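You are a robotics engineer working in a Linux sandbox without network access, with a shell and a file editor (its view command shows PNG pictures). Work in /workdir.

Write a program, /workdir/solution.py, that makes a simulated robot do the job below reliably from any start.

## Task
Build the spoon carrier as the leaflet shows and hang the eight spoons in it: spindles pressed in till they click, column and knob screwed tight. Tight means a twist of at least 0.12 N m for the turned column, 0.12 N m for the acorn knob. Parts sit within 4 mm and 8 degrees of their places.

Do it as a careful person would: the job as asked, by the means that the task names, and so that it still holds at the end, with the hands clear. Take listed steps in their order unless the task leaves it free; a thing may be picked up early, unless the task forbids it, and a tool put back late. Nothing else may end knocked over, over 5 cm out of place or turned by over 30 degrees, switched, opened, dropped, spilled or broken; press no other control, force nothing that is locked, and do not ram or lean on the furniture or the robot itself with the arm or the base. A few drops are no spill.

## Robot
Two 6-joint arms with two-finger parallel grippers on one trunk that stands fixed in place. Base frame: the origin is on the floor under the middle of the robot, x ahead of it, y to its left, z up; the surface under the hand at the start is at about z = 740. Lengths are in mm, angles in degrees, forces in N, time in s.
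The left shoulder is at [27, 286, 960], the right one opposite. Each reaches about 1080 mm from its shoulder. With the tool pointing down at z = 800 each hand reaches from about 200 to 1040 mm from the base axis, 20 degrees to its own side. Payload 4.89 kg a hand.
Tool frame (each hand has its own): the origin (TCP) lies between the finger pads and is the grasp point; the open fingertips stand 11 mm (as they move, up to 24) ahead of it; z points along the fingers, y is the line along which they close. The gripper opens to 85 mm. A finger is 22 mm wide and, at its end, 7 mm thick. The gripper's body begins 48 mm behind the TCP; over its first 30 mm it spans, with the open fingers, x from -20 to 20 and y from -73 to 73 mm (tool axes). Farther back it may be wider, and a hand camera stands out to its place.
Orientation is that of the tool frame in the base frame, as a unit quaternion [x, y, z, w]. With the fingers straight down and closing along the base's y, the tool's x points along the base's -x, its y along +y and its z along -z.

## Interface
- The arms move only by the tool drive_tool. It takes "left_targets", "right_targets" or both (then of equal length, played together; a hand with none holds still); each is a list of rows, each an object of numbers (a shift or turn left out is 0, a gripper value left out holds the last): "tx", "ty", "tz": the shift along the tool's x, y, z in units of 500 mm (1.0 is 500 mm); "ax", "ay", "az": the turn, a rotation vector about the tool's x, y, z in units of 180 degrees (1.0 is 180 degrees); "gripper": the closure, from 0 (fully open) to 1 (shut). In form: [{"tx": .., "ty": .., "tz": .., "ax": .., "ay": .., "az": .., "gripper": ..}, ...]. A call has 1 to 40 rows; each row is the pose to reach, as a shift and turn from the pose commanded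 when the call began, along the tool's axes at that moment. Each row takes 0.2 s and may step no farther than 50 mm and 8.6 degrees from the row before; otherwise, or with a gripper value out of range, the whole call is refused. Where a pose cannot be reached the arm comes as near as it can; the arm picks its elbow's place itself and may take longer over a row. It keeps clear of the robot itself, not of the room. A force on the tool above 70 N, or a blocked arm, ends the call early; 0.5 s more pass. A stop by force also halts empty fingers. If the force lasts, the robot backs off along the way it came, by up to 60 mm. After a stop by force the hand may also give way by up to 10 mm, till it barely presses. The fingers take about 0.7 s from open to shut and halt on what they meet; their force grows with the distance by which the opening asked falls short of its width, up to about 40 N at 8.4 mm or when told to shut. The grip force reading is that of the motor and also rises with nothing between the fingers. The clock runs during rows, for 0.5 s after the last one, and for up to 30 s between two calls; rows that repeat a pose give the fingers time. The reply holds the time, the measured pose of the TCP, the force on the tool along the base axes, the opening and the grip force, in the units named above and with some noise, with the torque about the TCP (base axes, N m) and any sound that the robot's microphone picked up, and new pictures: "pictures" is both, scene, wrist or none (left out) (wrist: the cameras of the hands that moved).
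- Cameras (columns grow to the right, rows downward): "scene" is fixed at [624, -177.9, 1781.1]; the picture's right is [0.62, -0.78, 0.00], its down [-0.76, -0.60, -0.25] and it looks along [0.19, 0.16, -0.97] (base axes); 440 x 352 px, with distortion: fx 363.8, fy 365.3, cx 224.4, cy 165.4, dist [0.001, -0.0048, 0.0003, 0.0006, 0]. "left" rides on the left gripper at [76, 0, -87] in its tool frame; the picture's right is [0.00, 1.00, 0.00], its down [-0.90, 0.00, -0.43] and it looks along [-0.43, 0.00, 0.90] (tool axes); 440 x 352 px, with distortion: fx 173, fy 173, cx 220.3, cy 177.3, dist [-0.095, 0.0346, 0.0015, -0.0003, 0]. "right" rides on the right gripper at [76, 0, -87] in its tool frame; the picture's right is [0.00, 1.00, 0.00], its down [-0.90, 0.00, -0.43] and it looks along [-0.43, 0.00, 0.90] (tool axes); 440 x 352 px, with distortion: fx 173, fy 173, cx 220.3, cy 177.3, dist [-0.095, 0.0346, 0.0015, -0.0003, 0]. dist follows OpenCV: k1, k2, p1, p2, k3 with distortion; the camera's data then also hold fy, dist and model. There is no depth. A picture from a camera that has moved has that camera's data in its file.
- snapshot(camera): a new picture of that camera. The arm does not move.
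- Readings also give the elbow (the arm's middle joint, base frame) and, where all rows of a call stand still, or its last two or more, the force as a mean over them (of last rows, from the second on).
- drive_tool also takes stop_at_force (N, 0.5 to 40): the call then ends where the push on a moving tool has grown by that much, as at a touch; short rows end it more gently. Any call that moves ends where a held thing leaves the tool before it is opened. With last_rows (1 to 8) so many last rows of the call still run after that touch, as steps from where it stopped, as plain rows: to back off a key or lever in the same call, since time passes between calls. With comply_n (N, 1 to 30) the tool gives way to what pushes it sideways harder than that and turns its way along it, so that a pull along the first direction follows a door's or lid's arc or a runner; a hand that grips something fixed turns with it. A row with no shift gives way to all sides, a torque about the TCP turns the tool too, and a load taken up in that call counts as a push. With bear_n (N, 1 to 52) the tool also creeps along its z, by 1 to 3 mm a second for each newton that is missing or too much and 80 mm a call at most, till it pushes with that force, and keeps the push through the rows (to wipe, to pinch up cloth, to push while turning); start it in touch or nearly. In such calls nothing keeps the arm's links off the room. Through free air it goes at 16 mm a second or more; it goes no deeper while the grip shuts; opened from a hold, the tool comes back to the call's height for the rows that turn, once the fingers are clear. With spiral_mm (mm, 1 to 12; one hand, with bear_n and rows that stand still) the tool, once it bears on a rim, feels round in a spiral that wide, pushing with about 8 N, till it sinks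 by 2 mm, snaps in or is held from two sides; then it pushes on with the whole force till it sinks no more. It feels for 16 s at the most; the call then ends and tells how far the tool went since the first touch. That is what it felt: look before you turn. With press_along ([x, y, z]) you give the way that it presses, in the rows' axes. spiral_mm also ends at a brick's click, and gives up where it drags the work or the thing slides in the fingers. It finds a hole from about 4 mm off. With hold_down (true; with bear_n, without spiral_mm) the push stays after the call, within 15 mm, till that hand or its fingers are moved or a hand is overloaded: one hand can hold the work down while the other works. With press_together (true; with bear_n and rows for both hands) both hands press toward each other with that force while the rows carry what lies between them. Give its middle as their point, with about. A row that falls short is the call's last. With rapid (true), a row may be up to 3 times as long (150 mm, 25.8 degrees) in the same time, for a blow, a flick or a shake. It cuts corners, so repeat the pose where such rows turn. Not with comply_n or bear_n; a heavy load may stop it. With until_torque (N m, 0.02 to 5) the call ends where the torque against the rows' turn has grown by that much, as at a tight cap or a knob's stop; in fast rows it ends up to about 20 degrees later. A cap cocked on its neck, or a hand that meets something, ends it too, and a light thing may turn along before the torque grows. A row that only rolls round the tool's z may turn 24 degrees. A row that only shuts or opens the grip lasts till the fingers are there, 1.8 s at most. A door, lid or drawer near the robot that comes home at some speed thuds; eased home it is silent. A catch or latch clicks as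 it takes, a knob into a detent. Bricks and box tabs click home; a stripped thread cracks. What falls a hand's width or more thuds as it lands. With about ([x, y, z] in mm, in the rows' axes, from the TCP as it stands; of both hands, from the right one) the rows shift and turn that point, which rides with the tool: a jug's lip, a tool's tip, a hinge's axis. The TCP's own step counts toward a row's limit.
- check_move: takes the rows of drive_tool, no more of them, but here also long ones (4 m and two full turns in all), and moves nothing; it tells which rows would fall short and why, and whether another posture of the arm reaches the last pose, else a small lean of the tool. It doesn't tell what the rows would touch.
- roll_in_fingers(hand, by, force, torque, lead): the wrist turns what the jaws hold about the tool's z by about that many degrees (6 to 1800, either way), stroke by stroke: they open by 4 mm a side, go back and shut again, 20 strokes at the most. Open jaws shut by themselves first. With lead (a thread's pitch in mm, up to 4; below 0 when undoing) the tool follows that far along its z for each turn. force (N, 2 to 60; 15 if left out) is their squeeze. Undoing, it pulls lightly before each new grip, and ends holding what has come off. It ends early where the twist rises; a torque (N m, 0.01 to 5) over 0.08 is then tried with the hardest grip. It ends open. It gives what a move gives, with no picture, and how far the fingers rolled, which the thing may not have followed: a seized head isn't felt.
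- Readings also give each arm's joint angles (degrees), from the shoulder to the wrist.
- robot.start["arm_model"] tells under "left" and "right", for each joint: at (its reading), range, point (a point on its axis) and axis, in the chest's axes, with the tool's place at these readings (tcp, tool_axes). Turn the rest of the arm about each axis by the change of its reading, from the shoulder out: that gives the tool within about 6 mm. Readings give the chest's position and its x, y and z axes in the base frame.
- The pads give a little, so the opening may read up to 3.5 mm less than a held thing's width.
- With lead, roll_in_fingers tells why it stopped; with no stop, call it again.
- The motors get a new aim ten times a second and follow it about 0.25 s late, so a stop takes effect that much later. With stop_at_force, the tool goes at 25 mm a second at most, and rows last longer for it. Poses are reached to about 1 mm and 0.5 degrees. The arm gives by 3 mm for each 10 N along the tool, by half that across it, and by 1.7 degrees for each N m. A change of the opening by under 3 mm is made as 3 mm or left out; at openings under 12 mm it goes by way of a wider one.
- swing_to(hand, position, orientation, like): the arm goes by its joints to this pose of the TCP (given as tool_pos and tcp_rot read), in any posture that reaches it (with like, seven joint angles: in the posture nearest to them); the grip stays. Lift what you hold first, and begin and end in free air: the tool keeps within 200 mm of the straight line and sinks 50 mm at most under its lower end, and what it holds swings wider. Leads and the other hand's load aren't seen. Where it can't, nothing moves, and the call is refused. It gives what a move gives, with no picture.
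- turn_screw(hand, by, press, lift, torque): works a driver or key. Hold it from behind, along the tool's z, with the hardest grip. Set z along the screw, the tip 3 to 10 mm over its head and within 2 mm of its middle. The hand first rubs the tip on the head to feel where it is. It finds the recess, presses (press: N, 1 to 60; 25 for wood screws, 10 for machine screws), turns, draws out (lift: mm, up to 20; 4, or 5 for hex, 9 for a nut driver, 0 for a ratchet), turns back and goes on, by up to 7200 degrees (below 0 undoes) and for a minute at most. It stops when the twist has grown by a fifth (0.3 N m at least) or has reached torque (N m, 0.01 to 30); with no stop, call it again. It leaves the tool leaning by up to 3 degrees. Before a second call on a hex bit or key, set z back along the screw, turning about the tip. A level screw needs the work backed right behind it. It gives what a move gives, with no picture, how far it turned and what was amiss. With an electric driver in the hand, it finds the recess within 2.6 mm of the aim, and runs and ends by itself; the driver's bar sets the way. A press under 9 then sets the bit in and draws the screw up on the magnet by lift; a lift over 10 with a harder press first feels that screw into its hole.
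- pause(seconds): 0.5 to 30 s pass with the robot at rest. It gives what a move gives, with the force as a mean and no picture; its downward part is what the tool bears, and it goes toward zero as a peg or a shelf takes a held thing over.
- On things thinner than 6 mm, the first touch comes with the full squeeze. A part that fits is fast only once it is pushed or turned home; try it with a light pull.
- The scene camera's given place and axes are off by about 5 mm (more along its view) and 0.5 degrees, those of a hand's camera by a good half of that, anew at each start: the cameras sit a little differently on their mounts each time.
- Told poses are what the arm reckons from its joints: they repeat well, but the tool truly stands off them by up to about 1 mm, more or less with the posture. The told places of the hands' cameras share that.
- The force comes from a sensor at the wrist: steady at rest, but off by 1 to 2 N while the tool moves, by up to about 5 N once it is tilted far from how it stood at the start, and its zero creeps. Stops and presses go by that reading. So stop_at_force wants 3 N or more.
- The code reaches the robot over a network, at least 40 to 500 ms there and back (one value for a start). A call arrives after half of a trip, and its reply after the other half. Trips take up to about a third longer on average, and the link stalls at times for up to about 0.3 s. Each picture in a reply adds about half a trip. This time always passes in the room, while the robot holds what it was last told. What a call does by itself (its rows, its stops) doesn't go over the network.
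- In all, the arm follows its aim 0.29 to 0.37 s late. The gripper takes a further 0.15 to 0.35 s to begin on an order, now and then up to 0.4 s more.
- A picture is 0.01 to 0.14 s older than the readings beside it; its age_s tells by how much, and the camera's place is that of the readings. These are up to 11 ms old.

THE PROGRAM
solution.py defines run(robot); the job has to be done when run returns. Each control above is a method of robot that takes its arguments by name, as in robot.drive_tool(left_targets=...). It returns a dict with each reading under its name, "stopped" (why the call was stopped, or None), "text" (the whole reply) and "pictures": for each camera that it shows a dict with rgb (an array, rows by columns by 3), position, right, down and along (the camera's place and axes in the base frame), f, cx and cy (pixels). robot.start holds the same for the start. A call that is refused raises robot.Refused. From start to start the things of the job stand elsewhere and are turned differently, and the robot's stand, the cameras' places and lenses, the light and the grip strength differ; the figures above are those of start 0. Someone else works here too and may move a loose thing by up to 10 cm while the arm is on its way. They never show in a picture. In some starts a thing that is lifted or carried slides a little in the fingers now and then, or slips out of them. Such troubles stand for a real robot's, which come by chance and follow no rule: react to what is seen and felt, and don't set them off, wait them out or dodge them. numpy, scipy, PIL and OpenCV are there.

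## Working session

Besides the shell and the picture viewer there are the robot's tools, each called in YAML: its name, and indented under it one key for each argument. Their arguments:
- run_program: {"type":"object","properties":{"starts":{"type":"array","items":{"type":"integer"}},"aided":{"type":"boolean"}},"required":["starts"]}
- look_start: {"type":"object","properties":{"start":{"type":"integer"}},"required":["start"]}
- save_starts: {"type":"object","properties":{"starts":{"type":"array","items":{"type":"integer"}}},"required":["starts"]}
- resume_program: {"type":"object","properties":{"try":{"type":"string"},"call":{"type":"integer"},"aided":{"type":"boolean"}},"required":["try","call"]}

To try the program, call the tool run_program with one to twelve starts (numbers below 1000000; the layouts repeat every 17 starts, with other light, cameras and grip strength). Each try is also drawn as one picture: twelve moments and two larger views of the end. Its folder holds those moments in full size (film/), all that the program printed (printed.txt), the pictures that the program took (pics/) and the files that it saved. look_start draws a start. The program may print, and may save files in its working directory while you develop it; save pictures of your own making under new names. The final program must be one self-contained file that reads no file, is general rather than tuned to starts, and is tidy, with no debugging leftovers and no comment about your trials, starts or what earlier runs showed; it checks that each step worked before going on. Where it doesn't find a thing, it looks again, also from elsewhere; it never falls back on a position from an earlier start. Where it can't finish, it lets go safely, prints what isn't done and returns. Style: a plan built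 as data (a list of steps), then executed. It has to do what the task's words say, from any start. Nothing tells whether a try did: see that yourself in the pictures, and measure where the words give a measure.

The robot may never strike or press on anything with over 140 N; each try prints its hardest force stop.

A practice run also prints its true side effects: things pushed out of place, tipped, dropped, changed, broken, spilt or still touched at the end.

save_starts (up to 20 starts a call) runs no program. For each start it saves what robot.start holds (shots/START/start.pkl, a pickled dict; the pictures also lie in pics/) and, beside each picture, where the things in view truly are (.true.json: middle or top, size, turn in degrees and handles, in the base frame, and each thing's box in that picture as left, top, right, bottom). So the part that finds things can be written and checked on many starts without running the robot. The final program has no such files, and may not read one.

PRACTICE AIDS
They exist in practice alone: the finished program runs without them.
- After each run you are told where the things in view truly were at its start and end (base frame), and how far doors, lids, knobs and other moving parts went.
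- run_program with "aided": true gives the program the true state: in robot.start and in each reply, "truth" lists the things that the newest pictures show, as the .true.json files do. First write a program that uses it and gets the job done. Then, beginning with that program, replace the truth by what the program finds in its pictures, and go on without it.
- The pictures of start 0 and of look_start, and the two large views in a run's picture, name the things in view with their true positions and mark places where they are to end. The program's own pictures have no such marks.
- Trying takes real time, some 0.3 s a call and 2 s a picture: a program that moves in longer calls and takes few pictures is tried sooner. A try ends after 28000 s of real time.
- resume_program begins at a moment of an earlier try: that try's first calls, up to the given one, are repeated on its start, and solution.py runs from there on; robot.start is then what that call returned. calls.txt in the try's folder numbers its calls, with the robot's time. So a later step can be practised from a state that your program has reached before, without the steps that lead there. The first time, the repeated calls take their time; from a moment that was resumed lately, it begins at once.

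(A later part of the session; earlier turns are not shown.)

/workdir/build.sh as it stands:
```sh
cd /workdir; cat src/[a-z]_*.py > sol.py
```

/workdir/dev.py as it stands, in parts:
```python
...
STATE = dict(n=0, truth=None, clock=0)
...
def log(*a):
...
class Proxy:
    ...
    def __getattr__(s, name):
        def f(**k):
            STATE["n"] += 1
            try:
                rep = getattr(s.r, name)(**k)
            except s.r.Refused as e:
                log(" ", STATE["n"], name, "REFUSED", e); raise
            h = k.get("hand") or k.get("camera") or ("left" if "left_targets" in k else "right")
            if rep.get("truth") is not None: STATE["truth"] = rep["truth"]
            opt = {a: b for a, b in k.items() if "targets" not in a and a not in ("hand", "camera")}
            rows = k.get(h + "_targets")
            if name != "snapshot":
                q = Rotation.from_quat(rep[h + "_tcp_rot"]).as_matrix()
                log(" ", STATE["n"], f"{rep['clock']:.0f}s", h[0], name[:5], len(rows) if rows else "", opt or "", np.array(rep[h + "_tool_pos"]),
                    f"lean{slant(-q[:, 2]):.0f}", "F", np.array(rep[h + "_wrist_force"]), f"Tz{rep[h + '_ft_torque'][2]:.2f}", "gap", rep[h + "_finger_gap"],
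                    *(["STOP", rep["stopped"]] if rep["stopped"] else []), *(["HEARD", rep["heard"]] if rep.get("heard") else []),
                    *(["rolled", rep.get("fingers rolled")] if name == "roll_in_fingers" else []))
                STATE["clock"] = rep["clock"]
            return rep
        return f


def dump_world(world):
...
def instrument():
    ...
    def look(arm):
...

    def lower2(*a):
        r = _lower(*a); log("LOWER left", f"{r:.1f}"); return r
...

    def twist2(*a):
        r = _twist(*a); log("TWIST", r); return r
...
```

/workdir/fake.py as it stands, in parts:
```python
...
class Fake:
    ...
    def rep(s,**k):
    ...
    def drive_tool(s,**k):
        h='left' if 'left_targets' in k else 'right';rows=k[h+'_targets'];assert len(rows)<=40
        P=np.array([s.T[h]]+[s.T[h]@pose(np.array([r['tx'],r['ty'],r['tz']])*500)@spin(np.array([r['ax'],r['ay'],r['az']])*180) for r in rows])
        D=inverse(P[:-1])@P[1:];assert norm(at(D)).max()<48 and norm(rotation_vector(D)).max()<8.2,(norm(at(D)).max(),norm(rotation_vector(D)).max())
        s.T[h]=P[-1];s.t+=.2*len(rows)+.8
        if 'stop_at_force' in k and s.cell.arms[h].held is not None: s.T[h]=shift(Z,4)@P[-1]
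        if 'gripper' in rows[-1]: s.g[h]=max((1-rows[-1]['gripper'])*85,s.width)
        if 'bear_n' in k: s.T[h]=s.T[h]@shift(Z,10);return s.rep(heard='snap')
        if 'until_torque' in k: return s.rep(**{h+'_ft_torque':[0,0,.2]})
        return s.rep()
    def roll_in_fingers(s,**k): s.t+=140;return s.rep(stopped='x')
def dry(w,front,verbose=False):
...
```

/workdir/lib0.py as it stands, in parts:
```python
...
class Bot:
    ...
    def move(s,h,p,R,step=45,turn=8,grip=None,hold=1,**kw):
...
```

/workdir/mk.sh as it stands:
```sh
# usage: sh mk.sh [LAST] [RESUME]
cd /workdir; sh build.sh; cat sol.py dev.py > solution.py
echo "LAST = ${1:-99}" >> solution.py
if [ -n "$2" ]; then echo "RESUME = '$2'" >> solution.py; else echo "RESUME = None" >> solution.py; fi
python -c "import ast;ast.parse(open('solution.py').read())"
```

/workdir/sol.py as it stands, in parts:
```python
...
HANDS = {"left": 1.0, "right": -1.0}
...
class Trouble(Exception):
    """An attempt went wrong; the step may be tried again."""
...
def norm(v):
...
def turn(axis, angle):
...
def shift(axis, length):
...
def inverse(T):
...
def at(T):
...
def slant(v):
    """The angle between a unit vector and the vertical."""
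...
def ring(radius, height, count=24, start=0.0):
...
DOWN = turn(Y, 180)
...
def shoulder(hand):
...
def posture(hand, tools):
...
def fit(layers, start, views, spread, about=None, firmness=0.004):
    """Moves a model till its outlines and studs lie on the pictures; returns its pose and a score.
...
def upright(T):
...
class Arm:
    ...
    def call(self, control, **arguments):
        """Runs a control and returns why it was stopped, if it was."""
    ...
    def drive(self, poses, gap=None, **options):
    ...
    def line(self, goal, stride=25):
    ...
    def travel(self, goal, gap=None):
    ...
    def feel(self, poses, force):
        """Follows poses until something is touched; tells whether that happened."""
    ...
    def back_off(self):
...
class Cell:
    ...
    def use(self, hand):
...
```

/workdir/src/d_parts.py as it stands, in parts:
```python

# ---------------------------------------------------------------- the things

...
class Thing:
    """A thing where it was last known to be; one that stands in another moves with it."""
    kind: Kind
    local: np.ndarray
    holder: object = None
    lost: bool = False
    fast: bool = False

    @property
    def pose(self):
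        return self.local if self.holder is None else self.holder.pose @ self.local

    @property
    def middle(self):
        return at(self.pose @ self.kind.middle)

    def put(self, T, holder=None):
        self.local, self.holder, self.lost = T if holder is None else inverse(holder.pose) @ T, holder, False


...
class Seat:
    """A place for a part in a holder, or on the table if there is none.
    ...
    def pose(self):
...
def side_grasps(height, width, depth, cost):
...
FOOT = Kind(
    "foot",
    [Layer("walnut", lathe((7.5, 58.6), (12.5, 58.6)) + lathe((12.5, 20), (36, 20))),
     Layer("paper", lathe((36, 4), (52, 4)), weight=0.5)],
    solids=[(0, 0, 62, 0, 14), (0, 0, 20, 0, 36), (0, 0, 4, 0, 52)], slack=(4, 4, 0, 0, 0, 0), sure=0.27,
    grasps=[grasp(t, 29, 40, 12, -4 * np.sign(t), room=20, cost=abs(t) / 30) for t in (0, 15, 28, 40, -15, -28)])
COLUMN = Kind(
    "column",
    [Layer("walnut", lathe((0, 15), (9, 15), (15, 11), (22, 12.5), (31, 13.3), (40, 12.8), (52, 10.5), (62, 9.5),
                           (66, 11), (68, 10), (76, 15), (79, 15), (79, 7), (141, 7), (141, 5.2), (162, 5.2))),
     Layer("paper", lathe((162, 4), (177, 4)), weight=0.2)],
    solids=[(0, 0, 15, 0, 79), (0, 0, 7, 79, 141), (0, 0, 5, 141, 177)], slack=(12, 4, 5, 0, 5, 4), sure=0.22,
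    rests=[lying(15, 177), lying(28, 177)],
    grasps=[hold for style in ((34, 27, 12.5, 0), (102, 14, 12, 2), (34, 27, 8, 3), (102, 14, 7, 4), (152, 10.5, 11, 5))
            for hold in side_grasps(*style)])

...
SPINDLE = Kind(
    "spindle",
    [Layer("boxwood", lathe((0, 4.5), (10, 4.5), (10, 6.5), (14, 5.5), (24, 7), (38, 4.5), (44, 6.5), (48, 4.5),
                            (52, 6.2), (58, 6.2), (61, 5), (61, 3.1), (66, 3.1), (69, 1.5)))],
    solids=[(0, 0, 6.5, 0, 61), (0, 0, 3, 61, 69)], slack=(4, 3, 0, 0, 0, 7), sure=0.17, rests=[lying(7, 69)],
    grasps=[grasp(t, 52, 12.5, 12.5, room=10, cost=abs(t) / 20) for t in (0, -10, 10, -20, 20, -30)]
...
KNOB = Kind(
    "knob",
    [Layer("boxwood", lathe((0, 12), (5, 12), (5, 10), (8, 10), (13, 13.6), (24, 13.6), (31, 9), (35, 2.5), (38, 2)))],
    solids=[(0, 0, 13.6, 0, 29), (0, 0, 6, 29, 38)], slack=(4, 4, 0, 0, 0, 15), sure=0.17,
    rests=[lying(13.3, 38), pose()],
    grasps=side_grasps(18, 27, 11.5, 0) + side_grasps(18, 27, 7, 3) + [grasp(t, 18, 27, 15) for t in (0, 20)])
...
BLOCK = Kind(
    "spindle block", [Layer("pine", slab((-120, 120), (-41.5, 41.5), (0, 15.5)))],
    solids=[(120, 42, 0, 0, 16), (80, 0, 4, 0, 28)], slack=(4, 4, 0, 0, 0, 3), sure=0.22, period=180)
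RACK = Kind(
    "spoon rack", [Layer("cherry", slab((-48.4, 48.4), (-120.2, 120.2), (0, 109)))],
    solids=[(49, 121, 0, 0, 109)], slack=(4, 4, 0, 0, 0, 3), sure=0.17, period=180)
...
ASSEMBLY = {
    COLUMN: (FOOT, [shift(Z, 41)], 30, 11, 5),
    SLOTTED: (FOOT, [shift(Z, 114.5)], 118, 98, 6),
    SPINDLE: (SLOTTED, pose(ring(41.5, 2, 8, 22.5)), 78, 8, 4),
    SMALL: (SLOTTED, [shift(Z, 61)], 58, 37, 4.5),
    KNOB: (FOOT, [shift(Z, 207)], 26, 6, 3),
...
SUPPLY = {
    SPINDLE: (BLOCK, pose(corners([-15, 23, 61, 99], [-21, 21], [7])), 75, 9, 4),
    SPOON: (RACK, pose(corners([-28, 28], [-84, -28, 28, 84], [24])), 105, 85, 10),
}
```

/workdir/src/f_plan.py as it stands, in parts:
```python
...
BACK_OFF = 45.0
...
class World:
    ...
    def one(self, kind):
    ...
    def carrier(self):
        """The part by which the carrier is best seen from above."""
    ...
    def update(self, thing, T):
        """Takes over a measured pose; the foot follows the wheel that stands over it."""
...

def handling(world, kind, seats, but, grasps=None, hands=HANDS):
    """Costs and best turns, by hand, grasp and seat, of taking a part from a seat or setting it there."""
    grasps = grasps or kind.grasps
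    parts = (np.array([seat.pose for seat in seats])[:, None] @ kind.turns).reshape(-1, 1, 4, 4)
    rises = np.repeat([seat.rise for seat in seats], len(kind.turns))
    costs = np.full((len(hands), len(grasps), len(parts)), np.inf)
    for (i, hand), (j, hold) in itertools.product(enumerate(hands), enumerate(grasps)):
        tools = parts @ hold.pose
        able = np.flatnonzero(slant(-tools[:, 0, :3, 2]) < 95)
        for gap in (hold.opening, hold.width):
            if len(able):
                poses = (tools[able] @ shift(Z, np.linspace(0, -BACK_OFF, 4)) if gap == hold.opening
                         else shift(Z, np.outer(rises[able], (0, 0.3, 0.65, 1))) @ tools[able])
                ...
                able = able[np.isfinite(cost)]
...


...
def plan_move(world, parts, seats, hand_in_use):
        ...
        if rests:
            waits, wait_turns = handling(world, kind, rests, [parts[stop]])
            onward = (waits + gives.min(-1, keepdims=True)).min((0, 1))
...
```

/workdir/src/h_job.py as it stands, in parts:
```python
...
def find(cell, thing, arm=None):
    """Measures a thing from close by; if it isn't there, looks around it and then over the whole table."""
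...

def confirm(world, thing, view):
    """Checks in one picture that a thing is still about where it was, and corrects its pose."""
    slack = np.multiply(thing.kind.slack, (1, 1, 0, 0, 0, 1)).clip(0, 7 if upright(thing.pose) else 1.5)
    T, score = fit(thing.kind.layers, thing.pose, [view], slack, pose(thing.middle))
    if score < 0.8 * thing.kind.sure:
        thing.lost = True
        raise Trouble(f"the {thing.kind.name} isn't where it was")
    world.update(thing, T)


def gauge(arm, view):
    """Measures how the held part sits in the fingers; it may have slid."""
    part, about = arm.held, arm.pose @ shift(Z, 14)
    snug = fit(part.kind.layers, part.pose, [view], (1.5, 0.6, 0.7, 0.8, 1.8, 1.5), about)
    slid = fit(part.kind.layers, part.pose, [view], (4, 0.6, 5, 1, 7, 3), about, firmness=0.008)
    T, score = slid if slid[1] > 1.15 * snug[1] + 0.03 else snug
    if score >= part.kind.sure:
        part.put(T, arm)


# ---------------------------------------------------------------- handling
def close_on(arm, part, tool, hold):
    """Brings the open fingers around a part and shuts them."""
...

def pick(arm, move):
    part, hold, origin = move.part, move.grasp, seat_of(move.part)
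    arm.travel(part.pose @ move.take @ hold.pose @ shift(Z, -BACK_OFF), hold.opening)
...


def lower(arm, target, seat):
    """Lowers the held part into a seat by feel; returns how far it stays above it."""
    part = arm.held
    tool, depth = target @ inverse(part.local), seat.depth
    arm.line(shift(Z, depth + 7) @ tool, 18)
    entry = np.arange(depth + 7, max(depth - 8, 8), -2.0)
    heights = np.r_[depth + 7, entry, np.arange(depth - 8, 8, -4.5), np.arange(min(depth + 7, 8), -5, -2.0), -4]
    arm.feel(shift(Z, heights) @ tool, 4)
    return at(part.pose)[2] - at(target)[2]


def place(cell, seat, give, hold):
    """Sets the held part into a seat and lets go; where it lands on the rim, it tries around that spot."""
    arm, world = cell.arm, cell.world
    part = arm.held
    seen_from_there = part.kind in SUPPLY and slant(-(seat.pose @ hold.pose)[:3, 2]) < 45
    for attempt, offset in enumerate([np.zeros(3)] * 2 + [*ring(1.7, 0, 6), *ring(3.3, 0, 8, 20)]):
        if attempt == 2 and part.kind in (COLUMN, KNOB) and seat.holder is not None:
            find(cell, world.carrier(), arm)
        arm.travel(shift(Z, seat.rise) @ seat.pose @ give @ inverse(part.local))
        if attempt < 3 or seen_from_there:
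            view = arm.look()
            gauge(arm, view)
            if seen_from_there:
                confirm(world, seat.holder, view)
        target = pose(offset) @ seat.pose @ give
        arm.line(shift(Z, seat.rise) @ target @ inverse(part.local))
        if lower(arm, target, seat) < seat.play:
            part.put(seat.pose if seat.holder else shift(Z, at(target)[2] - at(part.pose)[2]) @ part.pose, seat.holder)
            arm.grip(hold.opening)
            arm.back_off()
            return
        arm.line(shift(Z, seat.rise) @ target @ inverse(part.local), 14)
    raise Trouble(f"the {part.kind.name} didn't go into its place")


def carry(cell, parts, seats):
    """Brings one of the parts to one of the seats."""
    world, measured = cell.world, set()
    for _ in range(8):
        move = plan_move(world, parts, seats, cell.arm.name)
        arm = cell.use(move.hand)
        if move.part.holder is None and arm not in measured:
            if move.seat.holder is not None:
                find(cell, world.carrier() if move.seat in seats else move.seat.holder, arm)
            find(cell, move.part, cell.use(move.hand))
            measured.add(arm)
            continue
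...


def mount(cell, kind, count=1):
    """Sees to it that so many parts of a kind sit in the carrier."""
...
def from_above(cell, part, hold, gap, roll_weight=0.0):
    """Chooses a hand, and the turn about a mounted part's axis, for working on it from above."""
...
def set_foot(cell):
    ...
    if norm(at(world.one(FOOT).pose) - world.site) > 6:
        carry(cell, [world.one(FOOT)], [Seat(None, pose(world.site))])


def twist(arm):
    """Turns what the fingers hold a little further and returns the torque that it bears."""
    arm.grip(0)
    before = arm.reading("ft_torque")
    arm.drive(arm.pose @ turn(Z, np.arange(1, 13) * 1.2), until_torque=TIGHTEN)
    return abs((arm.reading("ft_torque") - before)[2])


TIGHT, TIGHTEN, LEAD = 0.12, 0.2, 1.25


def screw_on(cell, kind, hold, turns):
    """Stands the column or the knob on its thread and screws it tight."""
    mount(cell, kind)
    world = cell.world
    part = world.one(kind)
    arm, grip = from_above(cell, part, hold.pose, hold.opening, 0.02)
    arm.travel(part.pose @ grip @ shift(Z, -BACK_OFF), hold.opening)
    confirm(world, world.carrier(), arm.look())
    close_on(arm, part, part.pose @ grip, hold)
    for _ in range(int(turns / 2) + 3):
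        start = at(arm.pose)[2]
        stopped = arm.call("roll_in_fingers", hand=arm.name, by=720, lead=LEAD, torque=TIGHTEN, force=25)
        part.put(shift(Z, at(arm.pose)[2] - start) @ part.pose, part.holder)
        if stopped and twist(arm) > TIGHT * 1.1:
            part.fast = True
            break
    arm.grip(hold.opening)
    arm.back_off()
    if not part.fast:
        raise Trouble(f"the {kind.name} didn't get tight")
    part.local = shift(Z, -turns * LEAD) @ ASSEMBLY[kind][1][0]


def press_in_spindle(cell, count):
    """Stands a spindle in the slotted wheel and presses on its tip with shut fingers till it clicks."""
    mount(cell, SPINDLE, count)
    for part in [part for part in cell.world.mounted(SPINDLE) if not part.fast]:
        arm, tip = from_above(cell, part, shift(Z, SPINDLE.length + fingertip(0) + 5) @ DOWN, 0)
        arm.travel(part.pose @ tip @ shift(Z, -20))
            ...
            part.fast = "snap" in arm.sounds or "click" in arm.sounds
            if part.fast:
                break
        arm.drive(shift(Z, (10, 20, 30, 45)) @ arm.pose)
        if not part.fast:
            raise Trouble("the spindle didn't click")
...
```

```bash
cd /workdir && python - <<'EOF'
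def sub(f,a,b,c=1):
    s=open(f).read();assert a in s,(f,a);open(f,'w').write(s.replace(a,b,c))
sub('src/d_parts.py','''[hold for style in ((34, 27, 12.5, 0), (102, 14, 12, 2), (34, 27, 8, 3), (102, 14, 7, 4), (152, 10.5, 11, 5))
            for hold in side_grasps(*style)])''','''[hold for height, width, cost in ((34, 27, 0), (102, 14, 2), (152, 10.5, 6), (170, 9, 8), (6, 30, 6))
            for depth in (12.5, 7.5) for hold in side_grasps(height, width, depth, cost + 0.5 * (12.5 - depth))])''')
sub('src/f_plan.py','def handling(world, kind, seats, but, grasps=None, hands=HANDS):','def handling(world, kind, seats, but, grasps=None, hands=HANDS, useful=None):')
sub('src/f_plan.py','''        tools = parts @ hold.pose
''','''        if useful is not None and not useful[i, j]:
            continue
        tools = parts @ hold.pose
''')
sub('src/f_plan.py','''handling(world, kind, rests, [parts[stop]])''','''handling(world, kind, rests, [parts[stop]],
                                         useful=np.minimum(takes[..., stop], gives.min(-1)) < np.inf)''')
sub('src/h_job.py','''        carry(cell, [world.one(FOOT)], [Seat(None, pose(world.site))])
''','''        carry(cell, [world.one(FOOT)], [Seat(None, pose(world.site))])
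    # The slots are to lie on either side of the one heading that the wrist can't roll to.
    hand = min(HANDS, key=lambda hand: norm(world.one(RACK).middle - shoulder(hand)))
    roll = posture(hand, pose(world.site + 160 * Z) @ DOWN).roll
    world.one(FOOT).put(pose(at(world.one(FOOT).pose)) @ turn(Z, 22.5 - HANDS[hand] * roll))
''')
# gauge
s=open('src/h_job.py').read()
i=s.index('def gauge');j=s.index('# ------',i)
s=s[:i]+'''def gauge(arm, view):
    """Checks how the held part sits in the fingers; it may have slid."""
    part, about = arm.held, arm.pose @ shift(Z, 14)
    snug = fit(part.kind.layers, part.pose, [view], (1.5, 0.6, 0.7, 0.8, 1.8, 1.5), about)
    slid = fit(part.kind.layers, part.pose, [view], (4, 0.6, 5, 1, 7, 3), about, firmness=0.008)
    if slid[1] > max(1.15 * snug[1] + 0.03, part.kind.sure):
        part.put(slid[0], arm)


'''+s[j:]
i=s.index('def confirm');j=s.index('def gauge',i)
s=s[:i]+'''def confirm(world, thing, view):
    """Checks in one picture that a thing is still about where it was, and corrects its pose."""
    slack = np.multiply(thing.kind.slack, (1, 1, 0, 0, 0, 1)).clip(0, 7 if upright(thing.pose) else 1.5)
    T, score = fit(thing.kind.layers, thing.pose, [view], slack, pose(thing.middle))
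    if score < 0.8 * thing.kind.sure:
        thing.lost = True
        raise Trouble(f"the {thing.kind.name} isn't where it was")
    if thing.kind not in (BLOCK, RACK) or norm(at(T) - at(thing.pose)) > 5:
        world.update(thing, T)


'''+s[j:]
i=s.index('def lower');j=s.index('def carry',i)
s=s[:i]+'''def lower(arm, target, seat):
    """Lowers the held part into a seat by feel; returns how far it stays above it."""
    part = arm.held
    tool, depth = target @ inverse(part.local), seat.depth
    arm.line(shift(Z, depth + 7) @ tool, 18)
    entry = np.arange(depth + 7, max(depth - 8, 8), -2.0)
    heights = np.r_[depth + 7, entry, np.arange(depth - 8, 8, -4.5), np.arange(min(depth + 7, 8), -5, -2.0), -4]
    arm.feel(shift(Z, heights) @ tool, 4)
    if at(part.pose)[2] - at(target)[2] > seat.play and part.kind in (COLUMN, SPINDLE, KNOB) and seat.holder:
        arm.drive([arm.pose] * 2, bear_n=8, spiral_mm=4, press_along=list(-arm.pose[2, :3]))
        arm.drive([shift(Z, 1.5) @ arm.pose] * 2)
    return at(part.pose)[2] - at(target)[2]


def place(cell, seat, give, hold):
    """Sets the held part into a seat and lets go; where it lands on the rim, it tries around that spot."""
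    arm, world = cell.arm, cell.world
    part = arm.held
    seen_from_there = part.kind in SUPPLY and slant(-(seat.pose @ hold.pose)[:3, 2]) < 45
    for attempt, offset in enumerate([np.zeros(3)] * 2 + [*ring(1.7, 0, 6), *ring(3.3, 0, 8, 20)]):
        if attempt == 2 and part.kind in (COLUMN, KNOB) and seat.holder is not None:
            find(cell, world.carrier(), arm)
        arm.travel(shift(Z, seat.rise) @ seat.pose @ give @ inverse(part.local))
        if attempt < 3 or seen_from_there:
            view = arm.look()
            gauge(arm, view)
            if seen_from_there:
                confirm(world, seat.holder, view)
        target = pose(offset) @ seat.pose @ give
        arm.line(shift(Z, seat.rise) @ target @ inverse(part.local))
        if lower(arm, target, seat) < seat.play:
            part.put(seat.pose if seat.holder else shift(Z, at(target)[2] - at(part.pose)[2]) @ part.pose, seat.holder)
            arm.grip(hold.opening)
            arm.back_off()
            return
        arm.line(shift(Z, seat.rise) @ target @ inverse(part.local), 14)
    raise Trouble(f"the {part.kind.name} didn't go into its place")


'''+s[j:]
s=s.replace('''        if move.part.holder is None and arm not in measured:
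            if move.seat.holder is not None:
                find(cell, world.carrier() if move.seat in seats else move.seat.holder, arm)
            find(cell, move.part, cell.use(move.hand))
''','''        if move.part.holder is None and arm not in measured:
            if move.seat.holder is not None:
                find(cell, world.carrier() if move.seat in seats else move.seat.holder, arm)
            find(cell, move.part, cell.use(move.hand))
''')
s=s.replace('''        pick(arm, move)
''','''        if move.part.holder is not None and arm not in move.part.holder.measured:
            find(cell, move.part.holder, arm)
            move.part.holder.measured.add(arm)
            continue
        pick(arm, move)
''')
i=s.index('def twist');j=s.index('def press_in_spindle',i)
s=s[:i]+'''def twist(arm):
    """Bears down, so that the foot can't spin, and turns slowly; tells whether the torque rose to TIGHT."""
    arm.grip(0)
    start = arm.pose
    arm.drive([shift(Z, -3) @ start] * 2)
    stopped = arm.drive(shift(Z, -3) @ start @ turn(Z, np.arange(1, 22) * 0.6), until_torque=TIGHT)
    arm.drive([shift(Z, at(start)[2] - at(arm.pose)[2]) @ arm.pose] * 2)
    return "torque grew" in (stopped or "")


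SNUG, TIGHT, LEAD = 0.13, 0.22, 1.25


def screw_on(cell, kind, hold, turns):
    """Stands the column or the knob on its thread and screws it tight."""
    mount(cell, kind)
    world = cell.world
    part = world.one(kind)
    arm, grip = from_above(cell, part, hold.pose, hold.opening, 0.02)
    arm.travel(part.pose @ grip @ shift(Z, -BACK_OFF), hold.opening)
    confirm(world, world.carrier(), arm.look())
    close_on(arm, part, part.pose @ grip, hold)
    seated = ASSEMBLY[kind][1][0] @ shift(Z, -turns * LEAD)
    for _ in range(int(turns / 2) + 5):
        to_go = (at(part.local) - at(seated))[2] / LEAD * 360
        stopped = arm.call("roll_in_fingers", hand=arm.name, by=np.clip(to_go + 90, 180, 720), lead=LEAD,
                           torque=SNUG, force=25)
        part.local = shift(Z, -arm.reply["fingers rolled"] / 360 * LEAD) @ part.local
        if (stopped or to_go < 0) and twist(arm):
            part.fast = True
            break
    arm.grip(hold.opening)
    arm.back_off()
    if not part.fast:
        raise Trouble(f"the {kind.name} didn't get tight")
    part.local = seated


'''+s[j:]
s=s.replace('''            if part.fast:
                break
        arm.drive(shift(Z, (10, 20, 30, 45)) @ arm.pose)
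''','''            if part.fast or at(arm.pose)[2] < at(part.pose @ tip)[2] - 20:
                break
        arm.line(part.pose @ tip @ shift(Z, -40), 14)
''')
open('src/h_job.py','w').write(s)
sub('src/d_parts.py','''    fast: bool = False
''','''    fast: bool = False
    measured: set = field(default_factory=set)
''')
sub('fake.py',"if 'until_torque' in k: return s.rep(**{h+'_ft_torque':[0,0,.2]})","if 'until_torque' in k: return s.rep(stopped='torque grew')")
sub('fake.py',"return s.rep(stopped='x')","return s.rep(stopped='x',**{'fingers rolled':720})")
sub('dev.py','''                STATE["clock"] = rep["clock"]''','''                STATE["clock"] = rep["clock"]
                extra = [l for l in rep["text"].split("\\n") if l.split(":")[0] not in rep and "joints allow" not in l and l != rep["stopped"] and not l.startswith("stopped")]
                extra += [f"{a}={b}" for a, b in rep.items() if not a.startswith(("left_", "right_", "chest")) and a not in ("text", "pictures", "clock", "stopped", "truth", "heard", "fingers rolled", "strokes") and "joints allow" not in a and not a.startswith("stopped in")]
                if extra: log("     TEXT", extra)''')
EOF
sh build.sh; (python fake.py 0 1 2 3 4 5 6 7 8 > tmp/f1.txt 2>&1 &  python fake.py 9 10 11 12 13 14 15 16 > tmp/f2.txt 2>&1; wait); cat tmp/f1.txt tmp/f2.txt | cut -c1-420
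```

```text
0 OK [692. -16.] 1078s 76pics cpu13 sma>:l0/0/0 foo>:l4/0/0 col:l74/5/4 slo:l0/0/0 spi:l1/0/0 spi:l0/0/0 spi:l0/0/0 spi:l0/0/0 spi:l0/0/0 spi:l1/0/0 spi:l1/0/0 spi:l1/0/2 sma:l0/0/0 kno:r2/2/0 spo:r0/3/1 spo:r2/3/2 spo:r3/2/1 spo:r3/2/1 spo:r3/3/1 spo:r3/0/1 spo:r3/3/1 spo:r3/0/1
1 OK [692. -16.] 1047s 71pics cpu13 foo>:l4/0/0 col:l10/1/0 slo:l0/0/0 spi:l0/0/0 spi:l0/0/0 spi:l0/0/0 spi:l0/0/0 spi:l0/0/0 spi:l1/0/0 spi:l0/0/0 spi:l1/0/2 sma:l0/0/0 kno:r3/3/0 spo:r0/3/1 spo:r0/0/2 spo:r3/2/1 spo:r3/0/1 spo:r3/2/1 spo:r3/0/1 spo:r3/2/1 spo:r3/0/1
2 OK [692.  32.] 1041s 71pics cpu12 foo>:l0/0/0 col:l2/0/0 slo:l0/0/0 spi:l0/0/0 spi:l0/0/0 spi:l0/0/0 spi:l0/0/0 spi:l0/0/0 spi:l0/0/0 spi:l0/0/0 spi:l1/0/2 sma:l0/0/0 kno:l2/0/0 spo:r0/3/1 spo:r0/3/2 spo:r2/3/2 spo:r3/2/1 spo:r3/3/1 spo:r3/0/1 spo:r3/3/1 spo:r3/0/1
3 OK [692. -16.] 1125s 81pics cpu23 sma>:l0/0/0 foo>:l5/0/0 col>:l19/3/2 col:r2/0/0 slo:r0/0/0 spi:l0/0/0 spi:l0/0/0 spi:l0/0/0 spi:l0/0/0 spi:l0/0/0 spi:l0/0/0 spi:l0/0/0 spi:l1/0/2 sma:l0/0/0 kno:l0/1/0 spo:r0/3/1 spo:r2/3/2 spo:r3/2/1 spo:r3/0/1 spo:r3/2/1 spo:r3/0/1 spo:r3/3/1 spo:r3/0/1
4 OK [696.  -8.] 1033s 68pics cpu14 col:l2/0/0 slo:l0/0/0 spi:l1/0/0 spi:l0/0/0 spi:l0/0/0 spi:l0/0/0 spi:l0/0/0 spi:l1/0/0 spi:l1/0/0 spi:l1/0/2 sma:l0/0/0 kno:r3/0/0 spo:r0/3/1 spo:r0/3/2 spo:r3/3/2 spo:r3/1/1 spo:r3/3/1 spo:r0/3/0 spo:l2/0/2 spo:l4/1/1
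5 OK [692.  16.] 1068s 76pics cpu14 sma>:l0/0/0 foo>:l5/0/0 col:l34/1/1 slo:l0/0/0 spi:l0/0/0 spi:l0/0/0 spi:l0/0/0 spi:l0/0/0 spi:l0/0/0 spi:l0/0/0 spi:l0/0/0 spi:l1/0/2 sma:l0/0/0 kno:l2/0/0 spo:r0/3/1 spo:r0/3/2 spo:r2/3/2 spo:r3/3/1 spo:r3/3/1 spo:r3/1/1 spo:r3/3/1 spo:r3/1/1
6 OK [692. -16.] 1123s 81pics cpu23 sma>:l0/0/0 foo>:l5/1/0 col>:r5/3/1 col:r2/0/0 slo:r0/1/0 spi:l1/0/0 spi:l0/0/0 spi:l0/0/0 spi:l0/0/0 spi:l0/0/0 spi:l1/0/0 spi:l1/0/0 spi:l1/0/2 sma:r0/0/0 kno:r10/0/0 spo:r0/3/1 spo:r2/3/2 spo:r3/2/1 spo:r3/2/1 spo:r3/3/1 spo:r3/0/1 spo:r3/3/1 spo:r3/0/1
7 OK [692. -16.] 1068s 76pics cpu13 sma>:l0/0/0 foo>:l0/0/0 col:l2/0/0 slo:l0/0/0 spi:l1/0/0 spi:l0/0/0 spi:l0/0/0 spi:l0/0/0 spi:l0/0/0 spi:l1/0/0 spi:l1/0/0 spi:l1/0/2 sma:l0/0/0 kno:r12/2/1 spo:r0/3/1 spo:r2/3/2 spo:r3/2/1 spo:r3/2/1 spo:r3/3/1 spo:r3/0/1 spo:r3/3/1 spo:r3/0/1
8 OK [692.  56.] 1088s 78pics cpu13 sma>:l0/0/0 foo>:l5/0/0 col:l17/3/2 slo:l0/0/0 spi:l1/0/0 spi:l0/0/0 spi:l0/0/0 spi:l0/0/0 spi:l0/0/0 spi:l1/0/0 spi:l1/0/0 spi:l1/0/2 sma:l0/0/0 kno:r17/3/2 spo:r0/3/2 spo:r0/3/1 spo:r3/3/1 spo:r3/3/1 spo:r3/1/1 spo:l5/1/2 spo:r3/3/1 spo:r3/0/1
9 OK [684.  88.] 1082s 78pics cpu31 col>:l2/0/0 foo>:l4/1/0 col:l2/0/0 slo:l0/0/0 spi:l0/0/0 spi:l0/0/0 spi:l0/0/0 spi:l0/0/0 spi:l0/0/0 spi:l1/0/0 spi:l1/0/0 spi:l1/0/2 sma:l0/0/0 kno:r4/3/1 spo:r0/3/1 spo:r0/3/1 spo:r3/2/1 spo:r3/0/1 spo:l3/3/2 spo:l3/1/1 spo:l3/3/1 spo:l3/1/1
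10 OK [692.   8.] 1137s 81pics cpu22 sma>:l0/0/0 foo>:l5/0/0 col>:l5/1/1 col:r2/0/0 slo:r0/1/0 spi:l0/0/0 spi:l0/0/0 spi:l0/0/0 spi:l0/0/0 spi:l0/0/0 spi:l0/0/0 spi:l0/0/0 spi:l1/0/2 sma:l0/0/0 kno:r10/0/0 spo:r0/3/1 spo:r0/3/2 spo:r3/3/2 spo:r3/3/1 spo:r3/3/1 spo:r3/1/1 spo:r3/3/1 spo:r3/1/1
11 OK [692. -16.] 1083s 76pics cpu24 foo>:l4/0/0 col>:l5/1/1 col:l2/0/0 slo:l0/0/0 spi:l0/0/0 spi:l0/0/0 spi:l0/0/0 spi:l0/0/0 spi:l0/0/0 spi:l1/0/0 spi:l0/0/0 spi:l1/0/2 sma:l0/0/0 kno:l18/3/2 spo:r0/3/1 spo:r2/3/2 spo:r3/2/1 spo:r3/2/1 spo:r3/2/1 spo:r3/0/1 spo:r3/2/1 spo:r3/0/1
12 While trying to screw the knob tight: no way was found to take the knob to its place.
While trying to screw the knob tight: no way was found to take the knob to its place.
While trying to screw the knob tight: no way was found to take the knob to its place.
While trying to screw the knob tight: no way was found to take the knob to its place.
While trying to screw the knob tight: no way was found to take the knob to its place.
While trying to screw the knob tight: no way was found to take the knob to its place.
FAIL [692.  24.] 621s 50pics cpu26 foo>:l0/0/0 col>:l19/4/2 col:r2/0/0 slo:l0/0/0 spi:l0/0/0 spi:l0/0/0 spi:l0/0/0 spi:l0/0/0 spi:l0/0/0 spi:l0/0/0 spi:l0/0/0 spi:l1/0/2 sma:l0/0/0
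13 OK [692.  56.] 1085s 73pics cpu14 foo>:l0/0/0 col:l2/0/0 slo:l0/0/0 spi:l0/0/0 spi:l0/0/0 spi:l0/0/0 spi:l0/0/0 spi:l0/0/0 spi:l0/0/0 spi:l0/0/0 spi:l1/0/2 sma:l0/0/0 kno:r18/7/2 spo:r0/3/2 spo:r0/3/1 spo:r3/2/1 spo:r3/3/1 spo:r3/0/1 spo:l3/1/1 spo:r3/3/1 spo:r3/0/1
14 OK [684.  88.] 1097s 78pics cpu18 kno>:l10/0/0 foo>:l3/1/1 col:l16/2/1 slo:l0/0/0 spi:l0/0/0 spi:l0/0/0 spi:l0/0/0 spi:l0/0/0 spi:l0/0/0 spi:l0/0/0 spi:l0/0/0 spi:l1/0/2 sma:l0/0/0 kno:r4/1/1 spo:r0/3/1 spo:r0/3/1 spo:r3/3/1 spo:r3/1/1 spo:l3/3/2 spo:r3/3/1 spo:r3/1/1 spo:l3/1/1
15 OK [692. -16.] 1049s 71pics cpu13 foo>:l0/0/0 col:l26/1/1 slo:l0/0/0 spi:l0/0/0 spi:l0/0/0 spi:l0/0/0 spi:l0/0/0 spi:l0/0/0 spi:l0/0/0 spi:l0/0/0 spi:l1/0/2 sma:l0/0/0 kno:r2/0/0 spo:r0/3/1 spo:r2/3/2 spo:r3/1/1 spo:r3/3/1 spo:r3/3/1 spo:r3/1/1 spo:r3/3/1 spo:r2/0/1
16 OK [692. -16.] 1048s 71pics cpu12 foo>:l0/0/0 col:l34/1/1 slo:l0/0/0 spi:l0/0/0 spi:l0/0/0 spi:l0/0/0 spi:l0/0/0 spi:l0/0/0 spi:l1/0/0 spi:l1/0/0 spi:l1/0/2 sma:l0/0/0 kno:r3/1/0 spo:r0/3/1 spo:r0/0/2 spo:r3/2/1 spo:r3/0/1 spo:r3/2/1 spo:r3/0/1 spo:r3/2/1 spo:r3/0/1
```

```bash
cd /workdir && python - <<'EOF'
def sub(f,a,b,c=1):
    s=open(f).read();assert a in s,(f,a);open(f,'w').write(s.replace(a,b,c))
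sub('src/h_job.py','''    start = arm.pose
    arm.drive([shift(Z, -3) @ start] * 2)
    stopped = arm.drive(shift(Z, -3) @ start @ turn(Z, np.arange(1, 22) * 0.6), until_torque=TIGHT)
    arm.drive([shift(Z, at(start)[2] - at(arm.pose)[2]) @ arm.pose] * 2)
''','''    stopped = arm.drive(shift(Z, -3) @ arm.pose @ turn(Z, np.arange(-2, 19).clip(0) * 0.6), until_torque=TIGHT)
''')
EOF
sh mk.sh
```

```text
(no output)
```

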